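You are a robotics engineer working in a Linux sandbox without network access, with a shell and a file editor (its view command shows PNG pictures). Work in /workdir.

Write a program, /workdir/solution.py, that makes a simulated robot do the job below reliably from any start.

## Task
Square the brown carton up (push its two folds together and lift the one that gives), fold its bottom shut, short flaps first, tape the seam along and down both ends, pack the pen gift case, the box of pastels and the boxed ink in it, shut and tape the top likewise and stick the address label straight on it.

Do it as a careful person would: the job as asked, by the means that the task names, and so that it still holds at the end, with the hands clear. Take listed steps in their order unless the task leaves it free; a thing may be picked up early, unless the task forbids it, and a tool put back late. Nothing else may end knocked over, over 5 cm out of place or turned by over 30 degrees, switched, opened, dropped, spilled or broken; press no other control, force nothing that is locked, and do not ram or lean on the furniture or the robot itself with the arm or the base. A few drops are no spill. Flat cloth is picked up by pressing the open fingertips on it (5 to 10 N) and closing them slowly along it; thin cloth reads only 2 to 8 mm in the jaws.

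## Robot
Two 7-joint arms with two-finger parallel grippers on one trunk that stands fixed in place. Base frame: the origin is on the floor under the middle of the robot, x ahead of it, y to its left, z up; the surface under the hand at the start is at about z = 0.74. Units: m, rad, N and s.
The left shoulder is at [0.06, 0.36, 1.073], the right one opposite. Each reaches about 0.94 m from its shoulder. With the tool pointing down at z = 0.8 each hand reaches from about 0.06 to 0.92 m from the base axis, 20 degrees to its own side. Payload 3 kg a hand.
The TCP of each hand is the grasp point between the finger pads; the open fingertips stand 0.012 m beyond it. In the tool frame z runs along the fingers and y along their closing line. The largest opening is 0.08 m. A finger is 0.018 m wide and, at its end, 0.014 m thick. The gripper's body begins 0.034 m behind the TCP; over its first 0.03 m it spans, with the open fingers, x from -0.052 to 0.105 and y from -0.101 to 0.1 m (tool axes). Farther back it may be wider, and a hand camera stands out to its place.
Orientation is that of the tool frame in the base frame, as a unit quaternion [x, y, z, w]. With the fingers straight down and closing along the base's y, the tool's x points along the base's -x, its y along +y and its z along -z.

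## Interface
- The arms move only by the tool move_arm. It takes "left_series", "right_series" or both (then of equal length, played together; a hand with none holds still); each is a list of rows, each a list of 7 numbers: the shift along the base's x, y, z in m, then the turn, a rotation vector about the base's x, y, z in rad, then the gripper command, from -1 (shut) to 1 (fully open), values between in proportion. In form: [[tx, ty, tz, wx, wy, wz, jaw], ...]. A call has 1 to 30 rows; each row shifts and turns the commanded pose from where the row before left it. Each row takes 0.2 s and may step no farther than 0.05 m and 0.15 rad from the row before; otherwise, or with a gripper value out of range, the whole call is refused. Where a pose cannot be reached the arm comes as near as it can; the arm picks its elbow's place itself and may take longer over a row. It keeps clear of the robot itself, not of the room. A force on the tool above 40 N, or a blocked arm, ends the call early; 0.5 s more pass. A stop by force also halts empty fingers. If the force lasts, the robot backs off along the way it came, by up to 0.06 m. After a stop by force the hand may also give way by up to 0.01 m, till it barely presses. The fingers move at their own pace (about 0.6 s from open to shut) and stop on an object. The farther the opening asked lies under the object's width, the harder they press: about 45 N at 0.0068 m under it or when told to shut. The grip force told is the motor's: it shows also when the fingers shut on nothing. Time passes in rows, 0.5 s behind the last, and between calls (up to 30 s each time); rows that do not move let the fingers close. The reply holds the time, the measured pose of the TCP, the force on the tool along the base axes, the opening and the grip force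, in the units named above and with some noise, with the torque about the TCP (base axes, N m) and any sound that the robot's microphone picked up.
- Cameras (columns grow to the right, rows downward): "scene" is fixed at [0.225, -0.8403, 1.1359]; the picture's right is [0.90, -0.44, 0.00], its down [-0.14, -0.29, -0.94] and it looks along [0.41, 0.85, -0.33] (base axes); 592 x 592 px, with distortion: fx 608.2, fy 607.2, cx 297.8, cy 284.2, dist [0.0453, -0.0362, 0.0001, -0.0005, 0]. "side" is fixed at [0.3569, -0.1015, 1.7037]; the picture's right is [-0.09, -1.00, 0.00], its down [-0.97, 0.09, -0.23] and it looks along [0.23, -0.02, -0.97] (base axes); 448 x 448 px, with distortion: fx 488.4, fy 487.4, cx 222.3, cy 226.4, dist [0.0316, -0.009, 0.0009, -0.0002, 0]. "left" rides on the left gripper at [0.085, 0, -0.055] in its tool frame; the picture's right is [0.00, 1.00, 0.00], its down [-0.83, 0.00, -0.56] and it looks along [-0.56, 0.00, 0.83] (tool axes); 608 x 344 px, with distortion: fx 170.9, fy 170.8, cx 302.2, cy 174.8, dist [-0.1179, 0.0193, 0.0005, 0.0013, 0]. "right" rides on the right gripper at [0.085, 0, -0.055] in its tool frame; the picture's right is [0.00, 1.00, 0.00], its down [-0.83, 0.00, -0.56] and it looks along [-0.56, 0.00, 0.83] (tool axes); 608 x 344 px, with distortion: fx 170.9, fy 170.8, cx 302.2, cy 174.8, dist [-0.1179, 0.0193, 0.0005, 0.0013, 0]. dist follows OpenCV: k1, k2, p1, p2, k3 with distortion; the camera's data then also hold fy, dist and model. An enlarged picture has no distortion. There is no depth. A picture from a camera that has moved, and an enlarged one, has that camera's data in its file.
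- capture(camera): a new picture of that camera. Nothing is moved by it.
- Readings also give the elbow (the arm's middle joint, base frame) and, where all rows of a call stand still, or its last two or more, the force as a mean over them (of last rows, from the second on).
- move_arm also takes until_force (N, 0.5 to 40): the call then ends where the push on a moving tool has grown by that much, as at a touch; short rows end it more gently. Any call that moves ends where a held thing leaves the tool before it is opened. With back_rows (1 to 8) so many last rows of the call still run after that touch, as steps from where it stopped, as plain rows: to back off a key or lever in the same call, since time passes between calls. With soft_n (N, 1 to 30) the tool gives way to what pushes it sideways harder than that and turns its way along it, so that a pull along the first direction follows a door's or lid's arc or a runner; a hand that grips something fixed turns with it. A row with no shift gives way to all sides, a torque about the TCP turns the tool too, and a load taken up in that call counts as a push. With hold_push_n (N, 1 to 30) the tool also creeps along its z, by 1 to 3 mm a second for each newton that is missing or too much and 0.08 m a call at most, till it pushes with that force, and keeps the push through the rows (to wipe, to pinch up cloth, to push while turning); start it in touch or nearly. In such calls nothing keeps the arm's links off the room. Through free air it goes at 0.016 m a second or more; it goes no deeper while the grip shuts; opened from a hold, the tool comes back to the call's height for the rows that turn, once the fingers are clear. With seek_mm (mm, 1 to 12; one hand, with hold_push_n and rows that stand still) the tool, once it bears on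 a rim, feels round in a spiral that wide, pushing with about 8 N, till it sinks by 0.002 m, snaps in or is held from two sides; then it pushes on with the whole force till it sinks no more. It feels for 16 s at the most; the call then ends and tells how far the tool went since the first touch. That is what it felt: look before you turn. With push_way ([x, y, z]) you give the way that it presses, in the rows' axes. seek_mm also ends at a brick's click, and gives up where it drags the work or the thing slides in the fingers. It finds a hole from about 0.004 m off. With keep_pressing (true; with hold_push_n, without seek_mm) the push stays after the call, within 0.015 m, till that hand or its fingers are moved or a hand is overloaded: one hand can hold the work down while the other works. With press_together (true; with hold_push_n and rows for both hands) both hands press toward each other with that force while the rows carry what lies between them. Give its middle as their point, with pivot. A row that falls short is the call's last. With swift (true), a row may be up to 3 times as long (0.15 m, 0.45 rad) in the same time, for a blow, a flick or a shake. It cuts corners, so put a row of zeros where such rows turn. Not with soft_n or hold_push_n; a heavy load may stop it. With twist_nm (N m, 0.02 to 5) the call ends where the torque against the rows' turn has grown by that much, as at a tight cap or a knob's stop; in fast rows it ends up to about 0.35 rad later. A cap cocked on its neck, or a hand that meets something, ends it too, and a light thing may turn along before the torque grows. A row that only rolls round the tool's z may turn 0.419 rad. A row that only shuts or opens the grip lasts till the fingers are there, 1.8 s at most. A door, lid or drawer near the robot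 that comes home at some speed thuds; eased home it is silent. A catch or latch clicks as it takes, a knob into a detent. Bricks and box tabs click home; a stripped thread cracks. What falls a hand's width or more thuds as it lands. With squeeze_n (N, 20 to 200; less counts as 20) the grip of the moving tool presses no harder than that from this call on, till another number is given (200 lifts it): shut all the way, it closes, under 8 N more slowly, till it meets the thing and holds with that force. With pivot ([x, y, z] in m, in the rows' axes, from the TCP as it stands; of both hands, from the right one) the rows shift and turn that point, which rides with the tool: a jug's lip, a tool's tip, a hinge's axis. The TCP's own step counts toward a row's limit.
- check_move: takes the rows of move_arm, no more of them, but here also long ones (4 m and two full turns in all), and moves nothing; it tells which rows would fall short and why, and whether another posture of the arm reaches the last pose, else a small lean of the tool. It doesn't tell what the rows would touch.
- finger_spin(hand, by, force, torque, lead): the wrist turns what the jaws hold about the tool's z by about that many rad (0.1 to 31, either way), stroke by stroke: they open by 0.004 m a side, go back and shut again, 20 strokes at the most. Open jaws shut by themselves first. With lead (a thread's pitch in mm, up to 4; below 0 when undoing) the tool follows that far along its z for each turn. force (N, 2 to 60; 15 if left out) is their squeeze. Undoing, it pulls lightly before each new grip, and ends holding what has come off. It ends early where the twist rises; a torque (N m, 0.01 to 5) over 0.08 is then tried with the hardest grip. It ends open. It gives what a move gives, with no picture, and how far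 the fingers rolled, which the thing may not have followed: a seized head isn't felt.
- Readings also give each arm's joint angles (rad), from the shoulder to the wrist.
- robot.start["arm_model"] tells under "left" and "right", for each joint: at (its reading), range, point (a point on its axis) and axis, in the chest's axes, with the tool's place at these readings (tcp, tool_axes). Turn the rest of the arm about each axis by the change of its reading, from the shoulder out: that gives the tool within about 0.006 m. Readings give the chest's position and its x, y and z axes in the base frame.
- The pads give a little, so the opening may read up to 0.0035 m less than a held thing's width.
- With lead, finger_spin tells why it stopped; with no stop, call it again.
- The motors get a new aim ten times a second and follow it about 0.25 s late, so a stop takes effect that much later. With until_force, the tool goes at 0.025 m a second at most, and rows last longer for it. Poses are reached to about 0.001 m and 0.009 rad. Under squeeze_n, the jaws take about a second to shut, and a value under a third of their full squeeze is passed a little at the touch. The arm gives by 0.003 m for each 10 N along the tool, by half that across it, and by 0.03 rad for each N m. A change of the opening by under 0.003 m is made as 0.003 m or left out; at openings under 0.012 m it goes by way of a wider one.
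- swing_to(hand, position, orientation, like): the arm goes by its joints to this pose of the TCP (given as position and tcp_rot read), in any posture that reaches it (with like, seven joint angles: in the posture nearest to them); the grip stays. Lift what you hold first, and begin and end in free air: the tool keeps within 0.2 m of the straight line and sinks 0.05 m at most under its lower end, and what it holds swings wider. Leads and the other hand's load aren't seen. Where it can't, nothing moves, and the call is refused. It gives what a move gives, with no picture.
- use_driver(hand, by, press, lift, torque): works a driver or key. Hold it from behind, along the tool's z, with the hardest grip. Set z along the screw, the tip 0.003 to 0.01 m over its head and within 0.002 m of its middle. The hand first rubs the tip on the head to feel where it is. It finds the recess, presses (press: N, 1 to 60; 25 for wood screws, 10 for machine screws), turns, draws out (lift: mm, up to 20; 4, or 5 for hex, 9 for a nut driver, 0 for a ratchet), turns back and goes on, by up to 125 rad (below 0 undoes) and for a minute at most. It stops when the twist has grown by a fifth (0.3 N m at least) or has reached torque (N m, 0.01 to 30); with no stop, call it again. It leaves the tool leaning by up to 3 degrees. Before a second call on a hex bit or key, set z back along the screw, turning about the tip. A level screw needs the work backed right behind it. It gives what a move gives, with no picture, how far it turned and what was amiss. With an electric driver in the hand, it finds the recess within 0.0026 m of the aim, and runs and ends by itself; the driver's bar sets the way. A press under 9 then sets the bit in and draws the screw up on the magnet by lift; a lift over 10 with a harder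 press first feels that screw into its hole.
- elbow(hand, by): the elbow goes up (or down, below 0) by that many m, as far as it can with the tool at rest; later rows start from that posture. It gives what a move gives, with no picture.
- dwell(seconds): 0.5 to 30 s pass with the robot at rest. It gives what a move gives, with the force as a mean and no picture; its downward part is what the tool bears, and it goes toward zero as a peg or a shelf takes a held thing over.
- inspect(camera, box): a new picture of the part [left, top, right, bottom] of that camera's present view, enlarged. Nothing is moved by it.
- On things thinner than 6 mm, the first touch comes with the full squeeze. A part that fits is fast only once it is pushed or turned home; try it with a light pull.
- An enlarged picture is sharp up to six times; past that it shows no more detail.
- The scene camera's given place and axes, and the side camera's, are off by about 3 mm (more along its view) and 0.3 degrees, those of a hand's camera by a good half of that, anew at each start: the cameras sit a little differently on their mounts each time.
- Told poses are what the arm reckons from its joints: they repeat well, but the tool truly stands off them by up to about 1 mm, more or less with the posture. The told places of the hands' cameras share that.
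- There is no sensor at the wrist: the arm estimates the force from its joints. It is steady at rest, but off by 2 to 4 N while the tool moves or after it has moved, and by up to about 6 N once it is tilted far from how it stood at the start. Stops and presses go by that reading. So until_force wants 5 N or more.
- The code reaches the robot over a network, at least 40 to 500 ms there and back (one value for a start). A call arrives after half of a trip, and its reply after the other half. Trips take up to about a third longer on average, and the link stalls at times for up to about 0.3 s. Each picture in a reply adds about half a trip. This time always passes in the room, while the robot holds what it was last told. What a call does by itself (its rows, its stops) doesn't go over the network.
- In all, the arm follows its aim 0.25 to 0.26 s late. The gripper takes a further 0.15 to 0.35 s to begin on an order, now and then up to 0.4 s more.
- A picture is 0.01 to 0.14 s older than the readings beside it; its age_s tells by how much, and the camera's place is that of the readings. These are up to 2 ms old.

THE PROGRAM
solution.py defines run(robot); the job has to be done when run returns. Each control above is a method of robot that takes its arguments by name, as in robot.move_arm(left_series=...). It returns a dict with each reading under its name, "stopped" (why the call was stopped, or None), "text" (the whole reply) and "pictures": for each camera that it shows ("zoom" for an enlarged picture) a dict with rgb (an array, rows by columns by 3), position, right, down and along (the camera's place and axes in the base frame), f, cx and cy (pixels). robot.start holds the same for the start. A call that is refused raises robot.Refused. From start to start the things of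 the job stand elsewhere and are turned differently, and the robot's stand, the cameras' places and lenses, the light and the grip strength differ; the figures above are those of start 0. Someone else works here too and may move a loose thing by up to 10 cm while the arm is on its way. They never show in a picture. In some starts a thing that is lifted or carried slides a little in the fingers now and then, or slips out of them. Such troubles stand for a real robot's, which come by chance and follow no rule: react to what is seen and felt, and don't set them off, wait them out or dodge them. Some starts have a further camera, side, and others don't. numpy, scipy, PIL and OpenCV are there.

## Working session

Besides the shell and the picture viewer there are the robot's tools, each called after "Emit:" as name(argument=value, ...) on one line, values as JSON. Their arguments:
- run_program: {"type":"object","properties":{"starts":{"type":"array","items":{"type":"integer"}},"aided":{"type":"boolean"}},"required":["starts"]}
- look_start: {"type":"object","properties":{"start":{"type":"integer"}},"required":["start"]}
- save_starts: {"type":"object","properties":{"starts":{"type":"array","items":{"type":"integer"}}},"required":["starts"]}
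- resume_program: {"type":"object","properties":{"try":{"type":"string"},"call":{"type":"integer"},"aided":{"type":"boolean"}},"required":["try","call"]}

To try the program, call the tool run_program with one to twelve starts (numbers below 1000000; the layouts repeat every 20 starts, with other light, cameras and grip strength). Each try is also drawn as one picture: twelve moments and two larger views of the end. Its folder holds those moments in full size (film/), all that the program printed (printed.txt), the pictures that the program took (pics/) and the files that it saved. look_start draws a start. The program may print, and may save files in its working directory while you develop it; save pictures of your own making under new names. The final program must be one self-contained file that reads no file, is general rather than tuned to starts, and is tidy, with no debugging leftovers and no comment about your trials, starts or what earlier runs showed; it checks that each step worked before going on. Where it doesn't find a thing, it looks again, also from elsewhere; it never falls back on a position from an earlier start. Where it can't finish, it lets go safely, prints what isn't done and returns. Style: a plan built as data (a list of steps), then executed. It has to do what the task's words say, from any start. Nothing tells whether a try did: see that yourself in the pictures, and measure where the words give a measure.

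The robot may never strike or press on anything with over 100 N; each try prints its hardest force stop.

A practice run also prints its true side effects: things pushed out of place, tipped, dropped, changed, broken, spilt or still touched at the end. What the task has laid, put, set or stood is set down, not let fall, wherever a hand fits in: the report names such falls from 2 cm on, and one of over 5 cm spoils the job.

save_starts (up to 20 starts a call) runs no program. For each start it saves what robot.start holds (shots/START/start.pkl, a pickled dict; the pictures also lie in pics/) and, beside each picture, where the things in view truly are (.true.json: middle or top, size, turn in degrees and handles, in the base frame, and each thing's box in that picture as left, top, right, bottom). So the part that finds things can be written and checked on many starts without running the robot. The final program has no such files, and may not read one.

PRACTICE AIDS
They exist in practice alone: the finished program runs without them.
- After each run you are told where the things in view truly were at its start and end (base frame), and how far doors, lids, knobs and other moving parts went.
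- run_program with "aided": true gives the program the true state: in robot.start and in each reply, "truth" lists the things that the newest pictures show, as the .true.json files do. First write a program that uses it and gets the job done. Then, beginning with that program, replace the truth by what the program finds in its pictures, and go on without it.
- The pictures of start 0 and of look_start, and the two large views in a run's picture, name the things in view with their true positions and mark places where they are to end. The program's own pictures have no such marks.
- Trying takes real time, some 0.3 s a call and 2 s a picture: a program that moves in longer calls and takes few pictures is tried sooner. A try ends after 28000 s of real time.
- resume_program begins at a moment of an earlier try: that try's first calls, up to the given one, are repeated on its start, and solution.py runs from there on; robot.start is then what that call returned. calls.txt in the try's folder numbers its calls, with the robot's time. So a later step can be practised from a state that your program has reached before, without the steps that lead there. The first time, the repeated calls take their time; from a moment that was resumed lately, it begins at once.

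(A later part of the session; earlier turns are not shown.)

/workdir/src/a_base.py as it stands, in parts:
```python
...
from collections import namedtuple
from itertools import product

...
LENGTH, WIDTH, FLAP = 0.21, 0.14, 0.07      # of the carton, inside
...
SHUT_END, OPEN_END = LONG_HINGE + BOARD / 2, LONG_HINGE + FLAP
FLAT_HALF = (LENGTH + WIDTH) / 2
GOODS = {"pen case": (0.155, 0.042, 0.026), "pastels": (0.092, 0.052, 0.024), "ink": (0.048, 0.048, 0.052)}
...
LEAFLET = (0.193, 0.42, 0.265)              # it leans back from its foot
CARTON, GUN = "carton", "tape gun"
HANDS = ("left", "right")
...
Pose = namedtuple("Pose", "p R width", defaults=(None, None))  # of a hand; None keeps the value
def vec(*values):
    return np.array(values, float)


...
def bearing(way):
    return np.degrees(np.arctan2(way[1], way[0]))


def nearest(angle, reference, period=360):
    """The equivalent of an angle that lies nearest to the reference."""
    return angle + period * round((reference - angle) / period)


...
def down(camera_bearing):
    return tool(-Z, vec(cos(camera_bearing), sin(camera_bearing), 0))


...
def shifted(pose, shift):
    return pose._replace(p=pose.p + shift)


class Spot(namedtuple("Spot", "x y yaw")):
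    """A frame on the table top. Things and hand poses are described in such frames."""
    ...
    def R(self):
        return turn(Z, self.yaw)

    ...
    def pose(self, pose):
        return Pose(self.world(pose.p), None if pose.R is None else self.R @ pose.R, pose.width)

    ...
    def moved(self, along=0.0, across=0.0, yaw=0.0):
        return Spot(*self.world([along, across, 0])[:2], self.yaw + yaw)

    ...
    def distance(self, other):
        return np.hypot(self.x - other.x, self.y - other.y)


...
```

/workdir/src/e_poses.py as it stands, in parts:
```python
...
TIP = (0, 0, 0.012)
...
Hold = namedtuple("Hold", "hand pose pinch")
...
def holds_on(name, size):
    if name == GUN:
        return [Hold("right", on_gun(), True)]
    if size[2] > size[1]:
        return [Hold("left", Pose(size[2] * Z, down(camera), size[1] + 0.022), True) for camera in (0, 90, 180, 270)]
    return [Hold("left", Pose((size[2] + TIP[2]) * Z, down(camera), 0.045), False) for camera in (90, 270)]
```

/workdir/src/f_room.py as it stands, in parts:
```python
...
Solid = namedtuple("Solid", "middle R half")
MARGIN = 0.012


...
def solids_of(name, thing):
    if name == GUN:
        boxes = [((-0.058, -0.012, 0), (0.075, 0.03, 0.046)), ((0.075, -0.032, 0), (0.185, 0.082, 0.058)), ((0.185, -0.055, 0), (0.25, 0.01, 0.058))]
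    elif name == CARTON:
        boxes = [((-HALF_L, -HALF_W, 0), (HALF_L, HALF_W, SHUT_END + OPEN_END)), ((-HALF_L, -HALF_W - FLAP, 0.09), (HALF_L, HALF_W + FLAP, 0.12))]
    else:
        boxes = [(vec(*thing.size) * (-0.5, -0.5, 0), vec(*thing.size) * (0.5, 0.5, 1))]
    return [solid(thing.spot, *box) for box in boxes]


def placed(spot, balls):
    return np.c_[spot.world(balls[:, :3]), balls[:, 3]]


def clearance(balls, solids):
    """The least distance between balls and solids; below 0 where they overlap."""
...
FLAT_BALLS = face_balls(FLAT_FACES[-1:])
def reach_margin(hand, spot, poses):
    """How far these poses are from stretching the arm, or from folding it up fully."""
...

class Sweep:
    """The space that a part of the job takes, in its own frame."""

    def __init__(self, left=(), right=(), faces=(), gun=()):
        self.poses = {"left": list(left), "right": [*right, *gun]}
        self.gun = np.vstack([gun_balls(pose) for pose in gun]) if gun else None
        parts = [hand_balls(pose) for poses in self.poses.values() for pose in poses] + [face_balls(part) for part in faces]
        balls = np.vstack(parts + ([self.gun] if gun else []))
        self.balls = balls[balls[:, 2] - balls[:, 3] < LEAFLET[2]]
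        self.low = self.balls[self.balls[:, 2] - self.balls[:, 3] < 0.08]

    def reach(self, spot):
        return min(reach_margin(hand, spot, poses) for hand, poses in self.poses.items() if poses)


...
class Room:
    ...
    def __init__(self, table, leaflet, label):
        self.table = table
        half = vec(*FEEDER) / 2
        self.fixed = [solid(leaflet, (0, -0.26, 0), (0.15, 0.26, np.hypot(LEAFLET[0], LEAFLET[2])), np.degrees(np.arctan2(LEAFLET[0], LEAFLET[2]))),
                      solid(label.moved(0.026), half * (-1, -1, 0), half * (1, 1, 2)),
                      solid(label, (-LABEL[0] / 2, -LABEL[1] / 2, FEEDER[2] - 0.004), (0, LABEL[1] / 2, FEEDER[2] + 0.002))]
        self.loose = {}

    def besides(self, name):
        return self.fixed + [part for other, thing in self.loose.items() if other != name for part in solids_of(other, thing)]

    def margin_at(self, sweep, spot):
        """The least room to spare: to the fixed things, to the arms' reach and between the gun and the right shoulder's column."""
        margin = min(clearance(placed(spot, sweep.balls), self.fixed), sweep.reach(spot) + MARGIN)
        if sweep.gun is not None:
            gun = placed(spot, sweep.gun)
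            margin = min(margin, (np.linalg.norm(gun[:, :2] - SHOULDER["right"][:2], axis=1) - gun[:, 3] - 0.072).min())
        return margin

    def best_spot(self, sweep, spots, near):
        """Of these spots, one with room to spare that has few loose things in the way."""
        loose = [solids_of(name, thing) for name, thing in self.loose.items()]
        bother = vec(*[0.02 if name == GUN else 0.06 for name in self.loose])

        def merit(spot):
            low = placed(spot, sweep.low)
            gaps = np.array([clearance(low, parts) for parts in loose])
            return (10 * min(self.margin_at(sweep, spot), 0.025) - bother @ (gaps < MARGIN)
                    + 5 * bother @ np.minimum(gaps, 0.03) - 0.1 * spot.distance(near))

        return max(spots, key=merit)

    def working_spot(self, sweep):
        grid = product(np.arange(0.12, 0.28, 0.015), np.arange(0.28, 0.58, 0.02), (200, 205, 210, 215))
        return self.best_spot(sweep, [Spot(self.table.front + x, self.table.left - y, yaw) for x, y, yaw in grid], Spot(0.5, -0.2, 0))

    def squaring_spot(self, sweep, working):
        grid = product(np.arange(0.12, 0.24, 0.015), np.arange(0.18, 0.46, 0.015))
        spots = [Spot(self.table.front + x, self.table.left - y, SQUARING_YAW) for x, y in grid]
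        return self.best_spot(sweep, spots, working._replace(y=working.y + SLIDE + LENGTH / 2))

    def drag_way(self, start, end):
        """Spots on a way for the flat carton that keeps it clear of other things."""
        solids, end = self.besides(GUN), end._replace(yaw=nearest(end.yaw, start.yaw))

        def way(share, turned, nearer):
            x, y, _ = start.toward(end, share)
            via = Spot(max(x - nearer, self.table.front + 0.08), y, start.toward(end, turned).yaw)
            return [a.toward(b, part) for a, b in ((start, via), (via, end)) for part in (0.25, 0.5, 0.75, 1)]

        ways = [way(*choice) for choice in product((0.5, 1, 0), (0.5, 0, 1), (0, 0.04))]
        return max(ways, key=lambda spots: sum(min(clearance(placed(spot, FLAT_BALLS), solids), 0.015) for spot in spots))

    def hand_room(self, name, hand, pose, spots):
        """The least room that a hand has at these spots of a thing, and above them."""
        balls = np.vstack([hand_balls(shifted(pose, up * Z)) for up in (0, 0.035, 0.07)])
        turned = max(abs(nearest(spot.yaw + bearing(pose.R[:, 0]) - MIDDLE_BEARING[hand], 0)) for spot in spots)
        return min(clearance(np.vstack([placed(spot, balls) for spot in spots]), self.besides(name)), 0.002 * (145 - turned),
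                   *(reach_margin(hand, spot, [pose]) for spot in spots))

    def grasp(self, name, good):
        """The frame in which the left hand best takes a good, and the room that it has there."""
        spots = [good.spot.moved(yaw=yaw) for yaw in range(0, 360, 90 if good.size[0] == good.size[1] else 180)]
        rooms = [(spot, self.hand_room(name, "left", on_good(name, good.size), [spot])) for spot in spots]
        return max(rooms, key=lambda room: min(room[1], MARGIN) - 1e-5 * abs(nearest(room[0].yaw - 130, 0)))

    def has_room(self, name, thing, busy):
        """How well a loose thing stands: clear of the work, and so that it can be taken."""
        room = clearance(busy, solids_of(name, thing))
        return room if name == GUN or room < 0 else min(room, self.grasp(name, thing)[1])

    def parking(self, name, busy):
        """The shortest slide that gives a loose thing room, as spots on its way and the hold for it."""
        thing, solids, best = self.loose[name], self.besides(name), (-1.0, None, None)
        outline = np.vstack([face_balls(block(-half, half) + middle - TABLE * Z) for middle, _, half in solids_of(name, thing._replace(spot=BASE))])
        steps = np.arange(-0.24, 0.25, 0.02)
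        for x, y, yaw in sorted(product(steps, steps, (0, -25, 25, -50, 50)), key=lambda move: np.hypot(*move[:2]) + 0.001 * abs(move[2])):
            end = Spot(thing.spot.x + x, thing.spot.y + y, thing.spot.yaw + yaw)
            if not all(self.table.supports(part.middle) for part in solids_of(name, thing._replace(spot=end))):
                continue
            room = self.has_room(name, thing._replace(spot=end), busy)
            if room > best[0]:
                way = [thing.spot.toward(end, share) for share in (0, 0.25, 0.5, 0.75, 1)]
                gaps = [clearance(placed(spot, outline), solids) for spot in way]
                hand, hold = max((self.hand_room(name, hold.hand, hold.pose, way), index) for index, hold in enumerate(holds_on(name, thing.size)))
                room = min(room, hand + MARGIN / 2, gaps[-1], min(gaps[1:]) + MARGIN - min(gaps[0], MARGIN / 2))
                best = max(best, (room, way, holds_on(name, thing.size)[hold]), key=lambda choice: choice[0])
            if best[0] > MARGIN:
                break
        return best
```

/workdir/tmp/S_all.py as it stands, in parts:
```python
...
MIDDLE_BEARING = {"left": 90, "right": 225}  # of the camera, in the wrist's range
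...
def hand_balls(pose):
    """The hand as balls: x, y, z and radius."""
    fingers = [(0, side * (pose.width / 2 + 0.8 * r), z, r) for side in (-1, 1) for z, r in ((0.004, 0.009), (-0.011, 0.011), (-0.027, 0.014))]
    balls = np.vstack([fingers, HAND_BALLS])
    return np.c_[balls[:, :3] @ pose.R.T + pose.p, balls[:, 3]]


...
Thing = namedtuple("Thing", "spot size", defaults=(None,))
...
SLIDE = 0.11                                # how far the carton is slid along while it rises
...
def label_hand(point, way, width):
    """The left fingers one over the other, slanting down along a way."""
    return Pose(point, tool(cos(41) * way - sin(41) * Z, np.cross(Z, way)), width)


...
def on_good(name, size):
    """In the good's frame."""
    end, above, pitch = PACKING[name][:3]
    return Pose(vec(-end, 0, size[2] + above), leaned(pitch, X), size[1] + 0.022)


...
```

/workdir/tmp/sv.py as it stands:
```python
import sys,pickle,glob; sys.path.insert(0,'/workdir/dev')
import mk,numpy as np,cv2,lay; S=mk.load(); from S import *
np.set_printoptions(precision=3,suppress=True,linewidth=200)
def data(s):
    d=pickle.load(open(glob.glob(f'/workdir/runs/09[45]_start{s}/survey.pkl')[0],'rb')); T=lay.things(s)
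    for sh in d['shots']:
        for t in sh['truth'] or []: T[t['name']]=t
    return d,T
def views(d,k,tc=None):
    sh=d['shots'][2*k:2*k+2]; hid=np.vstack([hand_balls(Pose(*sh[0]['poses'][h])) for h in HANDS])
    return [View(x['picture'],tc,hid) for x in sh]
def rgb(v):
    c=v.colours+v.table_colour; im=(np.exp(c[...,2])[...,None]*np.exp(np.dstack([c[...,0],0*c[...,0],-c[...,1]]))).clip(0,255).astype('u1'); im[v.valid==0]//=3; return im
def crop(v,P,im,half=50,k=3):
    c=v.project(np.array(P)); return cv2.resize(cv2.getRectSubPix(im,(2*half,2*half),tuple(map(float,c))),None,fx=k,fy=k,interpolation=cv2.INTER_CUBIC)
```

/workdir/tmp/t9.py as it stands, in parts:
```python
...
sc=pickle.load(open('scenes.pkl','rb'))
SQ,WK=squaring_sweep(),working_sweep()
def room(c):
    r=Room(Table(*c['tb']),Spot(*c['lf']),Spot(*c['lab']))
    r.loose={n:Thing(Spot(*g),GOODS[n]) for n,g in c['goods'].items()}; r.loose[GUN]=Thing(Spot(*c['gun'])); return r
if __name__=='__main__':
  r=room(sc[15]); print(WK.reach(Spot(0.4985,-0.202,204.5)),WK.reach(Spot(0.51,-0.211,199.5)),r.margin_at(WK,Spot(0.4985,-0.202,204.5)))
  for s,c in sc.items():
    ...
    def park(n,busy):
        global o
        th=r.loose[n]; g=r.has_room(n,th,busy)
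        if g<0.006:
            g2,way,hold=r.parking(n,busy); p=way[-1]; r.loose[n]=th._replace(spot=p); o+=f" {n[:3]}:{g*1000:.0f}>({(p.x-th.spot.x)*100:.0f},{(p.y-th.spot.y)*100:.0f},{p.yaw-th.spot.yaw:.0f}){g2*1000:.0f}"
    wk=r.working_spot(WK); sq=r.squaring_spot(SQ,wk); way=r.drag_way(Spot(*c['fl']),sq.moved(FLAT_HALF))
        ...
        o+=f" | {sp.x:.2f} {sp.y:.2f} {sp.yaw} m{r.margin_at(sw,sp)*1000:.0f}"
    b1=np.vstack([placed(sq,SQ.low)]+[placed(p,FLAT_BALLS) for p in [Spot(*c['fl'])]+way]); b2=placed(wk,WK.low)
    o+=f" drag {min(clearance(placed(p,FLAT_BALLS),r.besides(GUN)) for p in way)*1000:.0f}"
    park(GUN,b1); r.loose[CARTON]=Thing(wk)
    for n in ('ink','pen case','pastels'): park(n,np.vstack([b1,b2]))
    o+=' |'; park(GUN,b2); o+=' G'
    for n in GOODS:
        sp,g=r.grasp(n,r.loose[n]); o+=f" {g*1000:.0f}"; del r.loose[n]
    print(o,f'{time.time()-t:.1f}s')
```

```bash
cd /workdir && python3 - <<'EOF'
p='src/f_room.py'; s=open(p).read()
s=s.replace('''    elif name == CARTON:
''','''    elif name == FLAT:
        boxes = [((-FLAT_HALF, -OPEN_END, 0), (FLAT_HALF, OPEN_END, 0.008))]
    elif name == CARTON:
''')
s=s.replace('''        self.loose = {}

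    def besides(self, name):
        return self.fixed + [part for other, thing in self.loose.items() if other != name for part in solids_of(other, thing)]
''','''        self.loose = {}

    def besides(self, *names):
        return self.fixed + [part for name, thing in self.loose.items() if name not in names for part in solids_of(name, thing)]
''')
s=s.replace('''        loose = [solids_of(name, thing) for name, thing in self.loose.items()]
        bother = vec(*[0.02 if name == GUN else 0.06 for name in self.loose])
''','''        loose = [solids_of(name, self.loose[name]) for name in (GUN, *GOODS)]
''').replace('''            return (10 * min(self.margin_at(sweep, spot), 0.025) - bother @ (gaps < MARGIN)
                    + 5 * bother @ np.minimum(gaps, 0.03) - 0.1 * spot.distance(near))
''','''            return 10 * min(self.margin_at(sweep, spot), 0.025) + 0.5 * np.minimum(gaps, 0.02).sum() - 0.2 * spot.distance(near)
''').replace("Spot(0.5, -0.2, 0))","Spot(0.5, self.table.left - 0.43, 0))").replace("self.besides(GUN), end","self.besides(GUN, FLAT), end")
s=s.replace("working._replace(y=working.y + SLIDE + LENGTH / 2))","Spot(working.x, self.table.left - 0.26, 0))")
a=s.index("    def hand_room(self"); b=s.index("    def parking(self")
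s=s[:a]+'''    def grasp(self, name, good, carton):
        """The frame in which the left hand best takes a good to pack it, and the room that it has there."""
        solids = self.besides(FLAT, CARTON, *list(GOODS)[:list(GOODS).index(name) + 1]) + solids_of(CARTON, Thing(carton))
        spots = [good.spot.moved(yaw=yaw) for yaw in range(0, 360, 90 if good.size[0] == good.size[1] else 180)]
        rooms = [(spot, hand_room("left", on_good(name, good.size), [spot], solids)) for spot in spots]
        return max(rooms, key=lambda room: min(room[1], MARGIN) - 1e-5 * abs(nearest(room[0].yaw - 130, 0)))

    def room_of(self, name, thing, busy, carton):
        """How well a loose thing stands: clear of the work, and so that it can be packed."""
        room = clearance(busy, solids_of(name, thing))
        return room if name == GUN or room < 0 else min(room, self.grasp(name, thing, carton)[1])

'''+s[b:]
s=s.replace("def parking(self, name, busy):","def parking(self, name, busy, carton):").replace("self.has_room(name, thing._replace(spot=end), busy)","self.room_of(name, thing._replace(spot=end), busy, carton)")
s=s.replace("self.hand_room(name, hold.hand, hold.pose, way)","hand_room(hold.hand, hold.pose, way, solids)")
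s=s.replace('''class Sweep:''','''def hand_room(hand, pose, spots, solids):
    """The least room that a hand has in a pose, and above it, in each of these frames."""
    balls = np.vstack([hand_balls(shifted(pose, up * Z)) for up in (0, 0.035, 0.07)])
    turned = max(abs(nearest(spot.yaw + bearing(pose.R[:, 0]) - MIDDLE_BEARING[hand], 0)) for spot in spots)
    return min(clearance(np.vstack([placed(spot, balls) for spot in spots]), solids), 0.002 * (145 - turned),
               *(reach_margin(hand, spot, [pose]) for spot in spots))


class Sweep:''')
open(p,'w').write(s)
p='src/a_base.py'; s=open(p).read()
s=s.replace('CARTON, GUN = "carton", "tape gun"','FLAT, CARTON, GUN = "flat carton", "carton", "tape gun"')
open(p,'w').write(s)
p='tmp/t9.py'; s=open(p).read()
s=s.replace("r.loose[GUN]=Thing(Spot(*c['gun']));","r.loose[GUN]=Thing(Spot(*c['gun'])); r.loose[FLAT]=Thing(Spot(*c['fl']));").replace("r.has_room(n,th,busy)","r.room_of(n,th,busy,wk)").replace("r.parking(n,busy)","r.parking(n,busy,wk)").replace("r.besides(GUN)","r.besides(GUN,FLAT)").replace("; r.loose[CARTON]=Thing(wk)","").replace("o+=' |'; park","del r.loose[FLAT]; o+=' |'; park").replace("r.grasp(n,r.loose[n])","r.grasp(n,r.loose[n],wk)")
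s=s.replace("[Spot(*c['fl'])]+way","way").replace("""  r=room(sc[15]); print""","  #")
open(p,'w').write(s)
EOF
cd tmp && python3 t9.py
```

```text
 0 L0.43 | 0.53 -0.08 -90 m31 | 0.53 -0.23 205 m27 drag 23 pas:3>(-2,2,0)13 | tap:1>(4,-0,0)12 G 25 13 21 1.4s
 1 L0.43 | 0.43 -0.20 -90 m27 | 0.50 -0.28 215 m36 drag 22 tap:-12>(14,-0,0)12 pas:-20>(-2,2,-50)14 | tap:-3>(6,-4,0)13 G 36 22 13 1.7s
 2 L0.43 | 0.48 0.05 -90 m92 | 0.50 -0.13 210 m39 drag -8 tap:-12>(6,-6,0)15 ink:-8>(4,4,0)12 | tap:-6>(-14,-4,0)14 G 15 8 24 1.7s
 3 L0.43 | 0.43 -0.09 -90 m32 | 0.50 -0.25 215 m50 drag 41 ink:1>(2,2,0)14 | tap:-6>(-10,-6,0)16 G 29 23 14 1.5s
 4 L0.33 | 0.43 -0.11 -90 m88 | 0.43 -0.22 215 m10 drag 28 tap:-7>(-0,-6,0)15 ink:5>(2,-0,0)21 pen:-32>(-0,-0,50)14 | G 14 53 21 1.5s
 5 L0.42 | 0.40 -0.01 -90 m54 | 0.46 -0.09 210 m30 drag 36 tap:-12>(8,-6,0)13 ink:-8>(2,8,0)13 pas:-10>(-4,2,0)14 | tap:-1>(2,-4,0)13 G 25 17 13 1.6s
 6 L0.44 | 0.53 -0.03 -90 m32 | 0.53 -0.21 200 m28 drag -8 ink:-26>(12,16,50)13 pas:-4>(-8,4,-25)-1 | G -5 -11 27 4.1s
 7 L0.42 | 0.39 -0.06 -90 m49 | 0.46 -0.22 215 m26 drag 36 tap:-18>(8,-4,0)19 | tap:-6>(-8,-2,0)15 G 11 42 12 1.5s
 8 L0.45 | 0.45 -0.14 -90 m44 | 0.51 -0.26 215 m43 drag 15 tap:-17>(8,-6,0)20 ink:-11>(14,-0,25)16 pen:-9>(-0,4,0)20 pas:-12>(-4,-0,0)13 | tap:-1>(2,-4,0)14 G 24 13 17 2.4s
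 9 L0.43 | 0.48 -0.08 -90 m55 | 0.49 -0.23 215 m65 drag 52 tap:-16>(6,-0,0)13 | tap:-6>(6,-6,0)14 G 11 35 18 1.5s
10 L0.39 | 0.43 -0.12 -90 m27 | 0.47 -0.20 215 m26 drag 65 tap:-12>(12,-4,0)18 ink:-7>(-0,-0,25)7 pas:-20>(-2,-0,-50)10 | tap:3>(4,-0,0)23 G 34 11 18 7.6s
11 L0.46 | 0.48 -0.16 -90 m38 | 0.49 -0.26 215 m42 drag 61 tap:-12>(4,-6,25)12 ink:-13>(2,4,25)16 pas:-20>(6,4,-50)10 | tap:-1>(-0,-0,-25)13 G 7 10 20 3.3s
12 L0.34 | 0.46 0.02 -90 m58 | 0.46 -0.09 210 m22 drag 61 tap:-24>(8,-0,-25)12 pas:-14>(-0,-0,25)18 | G 21 18 24 1.5s
13 L0.41 | 0.50 -0.18 -90 m46 | 0.50 -0.29 215 m27 drag 35 tap:-24>(12,-2,0)21 pen:-2>(-0,-0,50)16 pas:-24>(-0,-0,50)15 | G 50 15 12 1.6s
14 L0.45 | 0.53 -0.05 -90 m77 | 0.53 -0.21 210 m50 drag 16 tap:1>(4,-0,0)16 ink:-11>(-0,2,0)-5 pas:0>(-0,-0,25)14 | tap:-6>(4,-0,-25)14 G 11 49 -1 5.8s
15 L0.38 | 0.47 -0.11 -90 m73 | 0.47 -0.26 215 m27 drag 48 ink:-2>(4,4,0)12 | tap:-2>(-2,-6,0)17 G 19 10 20 1.5s
16 L0.43 | 0.54 -0.06 -90 m49 | 0.54 -0.23 210 m32 drag 56 tap:-21>(8,-0,0)18 pas:-20>(-4,4,50)6 | tap:-5>(4,2,-25)14 G 11 38 9 3.1s
17 L0.40 | 0.45 -0.13 -90 m34 | 0.49 -0.26 215 m27 drag 11 tap:-24>(14,-2,0)17 ink:-17>(8,4,-25)15 | tap:-1>(-0,-6,0)15 G 36 64 15 1.8s
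18 L0.39 | 0.45 -0.16 -90 m38 | 0.45 -0.22 215 m26 drag 27 tap:2>(2,-2,0)13 ink:-1>(2,-0,0)13 pen:-24>(-0,2,25)14 pas:-20>(-0,4,-50)5 | G 14 8 13 3.0s
19 L0.41 | 0.50 -0.10 -90 m38 | 0.50 -0.26 215 m49 drag 15 tap:-24>(8,-2,-25)13 pen:-0>(-0,-0,-25)14 pas:-2>(-0,4,0)22 | tap:1>(6,-2,0)14 G 14 22 28 1.5s
```

```bash
cd /workdir && python3 - <<'EOF'
p='src/e_poses.py'; s=open(p).read()
s=s.replace('''        return [Hold("left", Pose(size[2] * Z, down(camera), size[1] + 0.022), True) for camera in (0, 90, 180, 270)]
    return [Hold("left", Pose((size[2] + TIP[2]) * Z, down(camera), 0.045), False) for camera in (90, 270)]''','''        return [Hold(hand, Pose(size[2] * Z, down(camera), size[1] + 0.022), True) for hand in HANDS for camera in (0, 90, 180, 270)]
    return [Hold(hand, Pose((size[2] + TIP[2]) * Z, down(camera), 0.045), False) for hand in HANDS for camera in (90, 270)]''')
open(p,'w').write(s)
p='src/f_room.py'; s=open(p).read()
s=s.replace("MARGIN = 0.012\n","MARGIN, SCANT = 0.012, 0.006                # room that is sought, and room that will do\n")
s=s.replace('''                hand, hold = max((hand_room(hold.hand, hold.pose, way, solids), index) for index, hold in enumerate(holds_on(name, thing.size)))
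                room = min(room, hand + MARGIN / 2, gaps[-1], min(gaps[1:]) + MARGIN - min(gaps[0], MARGIN / 2))
                best = max(best, (room, way, holds_on(name, thing.size)[hold]), key=lambda choice: choice[0])
            if best[0] > MARGIN:
                break
        return best
''','''                room = min(room, gaps[-1], min(gaps[1:]) + MARGIN - min(gaps[0], SCANT), MARGIN)
                choices = [(min(room, hand_room(hold.hand, hold.pose, way, solids) + SCANT), way, hold) for hold in holds_on(name, thing.size)]
                best = max(best, *choices, key=lambda choice: choice[0])
            if best[0] >= MARGIN:
                break
        return best[1:]

    def clearing(self, busy, carton):
        """The slides that give the gun and the goods room: of each the name, the way and the hold."""
        before, plans = self.loose, []
        for order in permutations(GOODS):
            self.loose, slides = dict(before), []
            for name in (GUN, *order):
                if self.room_of(name, self.loose[name], busy, carton) < SCANT:
                    way, hold = self.parking(name, busy, carton)
                    self.loose[name] = self.loose[name]._replace(spot=way[-1])
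                    slides.append((name, way, hold))
            plans.append((min(self.room_of(name, self.loose[name], busy, carton) for name in GOODS), slides))
            if plans[-1][0] >= SCANT:
                break
        self.loose = before
        return max(plans, key=lambda plan: plan[0])[1]
''')
open(p,'w').write(s)
p='src/a_base.py'; s=open(p).read()
s=s.replace("from itertools import product","from itertools import permutations, product")
open(p,'w').write(s)
EOF
cd tmp && python3 - <<'EOF'
from t9 import *
for s,c in sc.items():
    r=room(c); t=time.time(); o=f"{s:2d}"
    wk=r.working_spot(WK); sq=r.squaring_spot(SQ,wk); way=r.drag_way(Spot(*c['fl']),sq.moved(FLAT_HALF))
    busy=np.vstack([placed(sq,SQ.low),placed(wk,WK.low)]+[placed(p,FLAT_BALLS) for p in way])
    for n,w,h in r.clearing(busy,wk):
        th=r.loose[n]; p=w[-1]; r.loose[n]=th._replace(spot=p); o+=f" {n[:3]}{h.hand[0]}({(p.x-th.spot.x)*100:.0f},{(p.y-th.spot.y)*100:.0f},{p.yaw-th.spot.yaw:.0f})"
    print(o,[round(1000*r.room_of(n,r.loose[n],busy,wk)) for n in (GUN,*GOODS)],f'{time.time()-t:.0f}s')
EOF
```

```text
 0 tapr(4,-2,0) pasl(-2,2,0) [16, 18, 13, 8] 1s
 1 tapr(20,-2,0) pasl(-2,2,-50) [16, 30, 18, 13] 2s
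 2 tapr(12,-10,0) inkl(4,4,0) [15, 15, 8, 12] 2s
 3 tapr(8,2,-25) inkl(2,2,0) [12, 28, 23, 14] 3s
 4 tapr(-0,-6,0) penl(-0,-0,50) inkl(2,-0,0) [15, 14, 40, 21] 1s
 5 tapr(10,-10,0) inkl(2,8,0) pasl(-4,2,0) [13, 24, 17, 13] 2s
 6 pasl(-2,2,50) inkl(24,-2,-25) [11, 24, 10, 13] 5s
 7 tapr(22,2,-25) [9, 11, 42, 12] 2s
 8 tapr(10,-10,0) penl(-0,2,-25) inkl(14,-0,25) pasl(-0,2,-25) [14, 16, 18, 17] 3s
 9 tapr(12,-6,0) [14, 11, 35, 15] 2s
10 tapr(12,2,-25) pasl(-2,2,-50) inkl(-0,-0,25) [16, 25, 12, 18] 9s
11 tapr(10,-6,0) inkl(2,4,25) pasl(6,4,-50) [16, 7, 10, 20] 4s
12 tapr(12,-0,-25) pasl(-0,-0,25) [17, 19, 18, 21] 3s
13 tapr(12,-4,0) penl(-0,-0,50) pasl(-0,-0,50) [20, 16, 15, 12] 2s
14 tapr(8,-2,-25) pasl(-0,-0,25) inkr(-2,2,0) [17, 11, 32, 12] 2s
15 tapr(-0,-6,0) inkl(4,4,0) [8, 19, 10, 20] 3s
16 tapr(12,-6,0) pasl(-4,4,50) [13, 11, 38, 9] 4s
17 tapr(14,-8,0) pasl(-0,2,0) inkl(8,8,0) [15, 20, 34, 12] 3s
18 tapr(2,-2,0) penl(-0,2,25) pasl(-0,4,-50) inkl(2,-0,0) [13, 14, 8, 13] 3s
19 tapr(14,-4,-25) penl(-0,-0,-25) pasl(-0,4,0) [14, 14, 22, 15] 2s
```

```bash
cd /workdir/tmp && python3 - <<'EOF'
from t9 import *
LP=[label_hand(vec(a,0,0.0992+z),-X,0.0) for a,z in((0.03,0.12),(0.062,0.024),(0.11,0.04))]
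print('tested',[round(reach_margin('left',Spot(0.51,-0.211,199.5),[p]),3) for p in LP])
for s,c in sc.items():
    r=room(c); wk=r.working_spot(WK)
    print(s,np.round(wk,2),round(reach_margin('left',wk,LP),3),[round(reach_margin(h,wk,WK.poses[h]),3) for h in HANDS],end=' | ' if s%2==0 else '\n')
sp=Spot(0.5,-0.26,215)
for h in HANDS: print(h,[round(1000*reach_margin(h,sp,[p])) for p in WK.poses[h]])
sp=Spot(0.5,-0.21,202)
for h in HANDS: print(h,[round(1000*reach_margin(h,sp,[p])) for p in WK.poses[h]])
EOF
```

```text
tested [np.float64(0.116), np.float64(0.113), np.float64(0.114)]
0 [  0.53  -0.23 205.  ] 0.065 [np.float64(0.015), np.float64(0.053)] | 1 [  0.5   -0.28 215.  ] -0.021 [np.float64(0.024), np.float64(0.042)]
2 [  0.5   -0.13 210.  ] 0.146 [np.float64(0.113), np.float64(0.062)] | 3 [  0.5   -0.25 215.  ] 0.008 [np.float64(0.046), np.float64(0.048)]
4 [  0.44  -0.22 215.  ] 0.051 [np.float64(0.109), np.float64(-0.0)] | 5 [  0.46  -0.09 210.  ] 0.194 [np.float64(0.091), np.float64(0.02)]
6 [  0.53  -0.21 200.  ] 0.106 [np.float64(0.016), np.float64(0.066)] | 7 [  0.46  -0.22 215.  ] 0.045 [np.float64(0.091), np.float64(0.025)]
8 [  0.51  -0.26 215.  ] -0.004 [np.float64(0.031), np.float64(0.052)] | 9 [  0.5   -0.23 215.  ] 0.028 [np.float64(0.061), np.float64(0.053)]
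10 [  0.46  -0.2  215.  ] 0.064 [np.float64(0.103), np.float64(0.035)] | 11 [  0.5   -0.26 215.  ] -0.001 [np.float64(0.039), np.float64(0.046)]
12 [  0.46  -0.09 210.  ] 0.194 [np.float64(0.091), np.float64(0.02)] | 13 [  0.5   -0.29 215.  ] -0.031 [np.float64(0.015), np.float64(0.044)]
14 [  0.53  -0.21 210.  ] 0.06 [np.float64(0.038), np.float64(0.039)] | 15 [  0.47  -0.26 215.  ] 0.005 [np.float64(0.057), np.float64(0.019)]
16 [  0.54  -0.23 210.  ] 0.039 [np.float64(0.02), np.float64(0.032)] | 17 [  0.49  -0.26 215.  ] -0.001 [np.float64(0.041), np.float64(0.043)]
18 [  0.45  -0.22 215.  ] 0.047 [np.float64(0.097), np.float64(0.016)] | 19 [  0.5   -0.26 215.  ] -0.002 [np.float64(0.037), np.float64(0.049)]
left [258, 236, 247, 237, 257, 257, 237, 240, 219, 243, 58, 69, 40, 43, 212, 147, 214, 144, 219, 213, 36, 38]
right [90, 109, 126, 120, 100, 84, 103, 114, 129, 109, 68, 51, 59, 63, 241, 189, 230, 184, 183, 233, 61, 66, 200, 187, 191, 197, 67, 59, 205, 195, 204, 206]
left [228, 250, 234, 244, 222, 231, 253, 241, 255, 233, 58, 74, 42, 50, 231, 171, 233, 168, 205, 232, 49, 51]
right [163, 178, 197, 192, 176, 155, 170, 184, 200, 184, 85, 69, 66, 71, 195, 161, 184, 158, 256, 188, 90, 96, 90, 61, 69, 85, 97, 88, 98, 75, 90, 98]
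```

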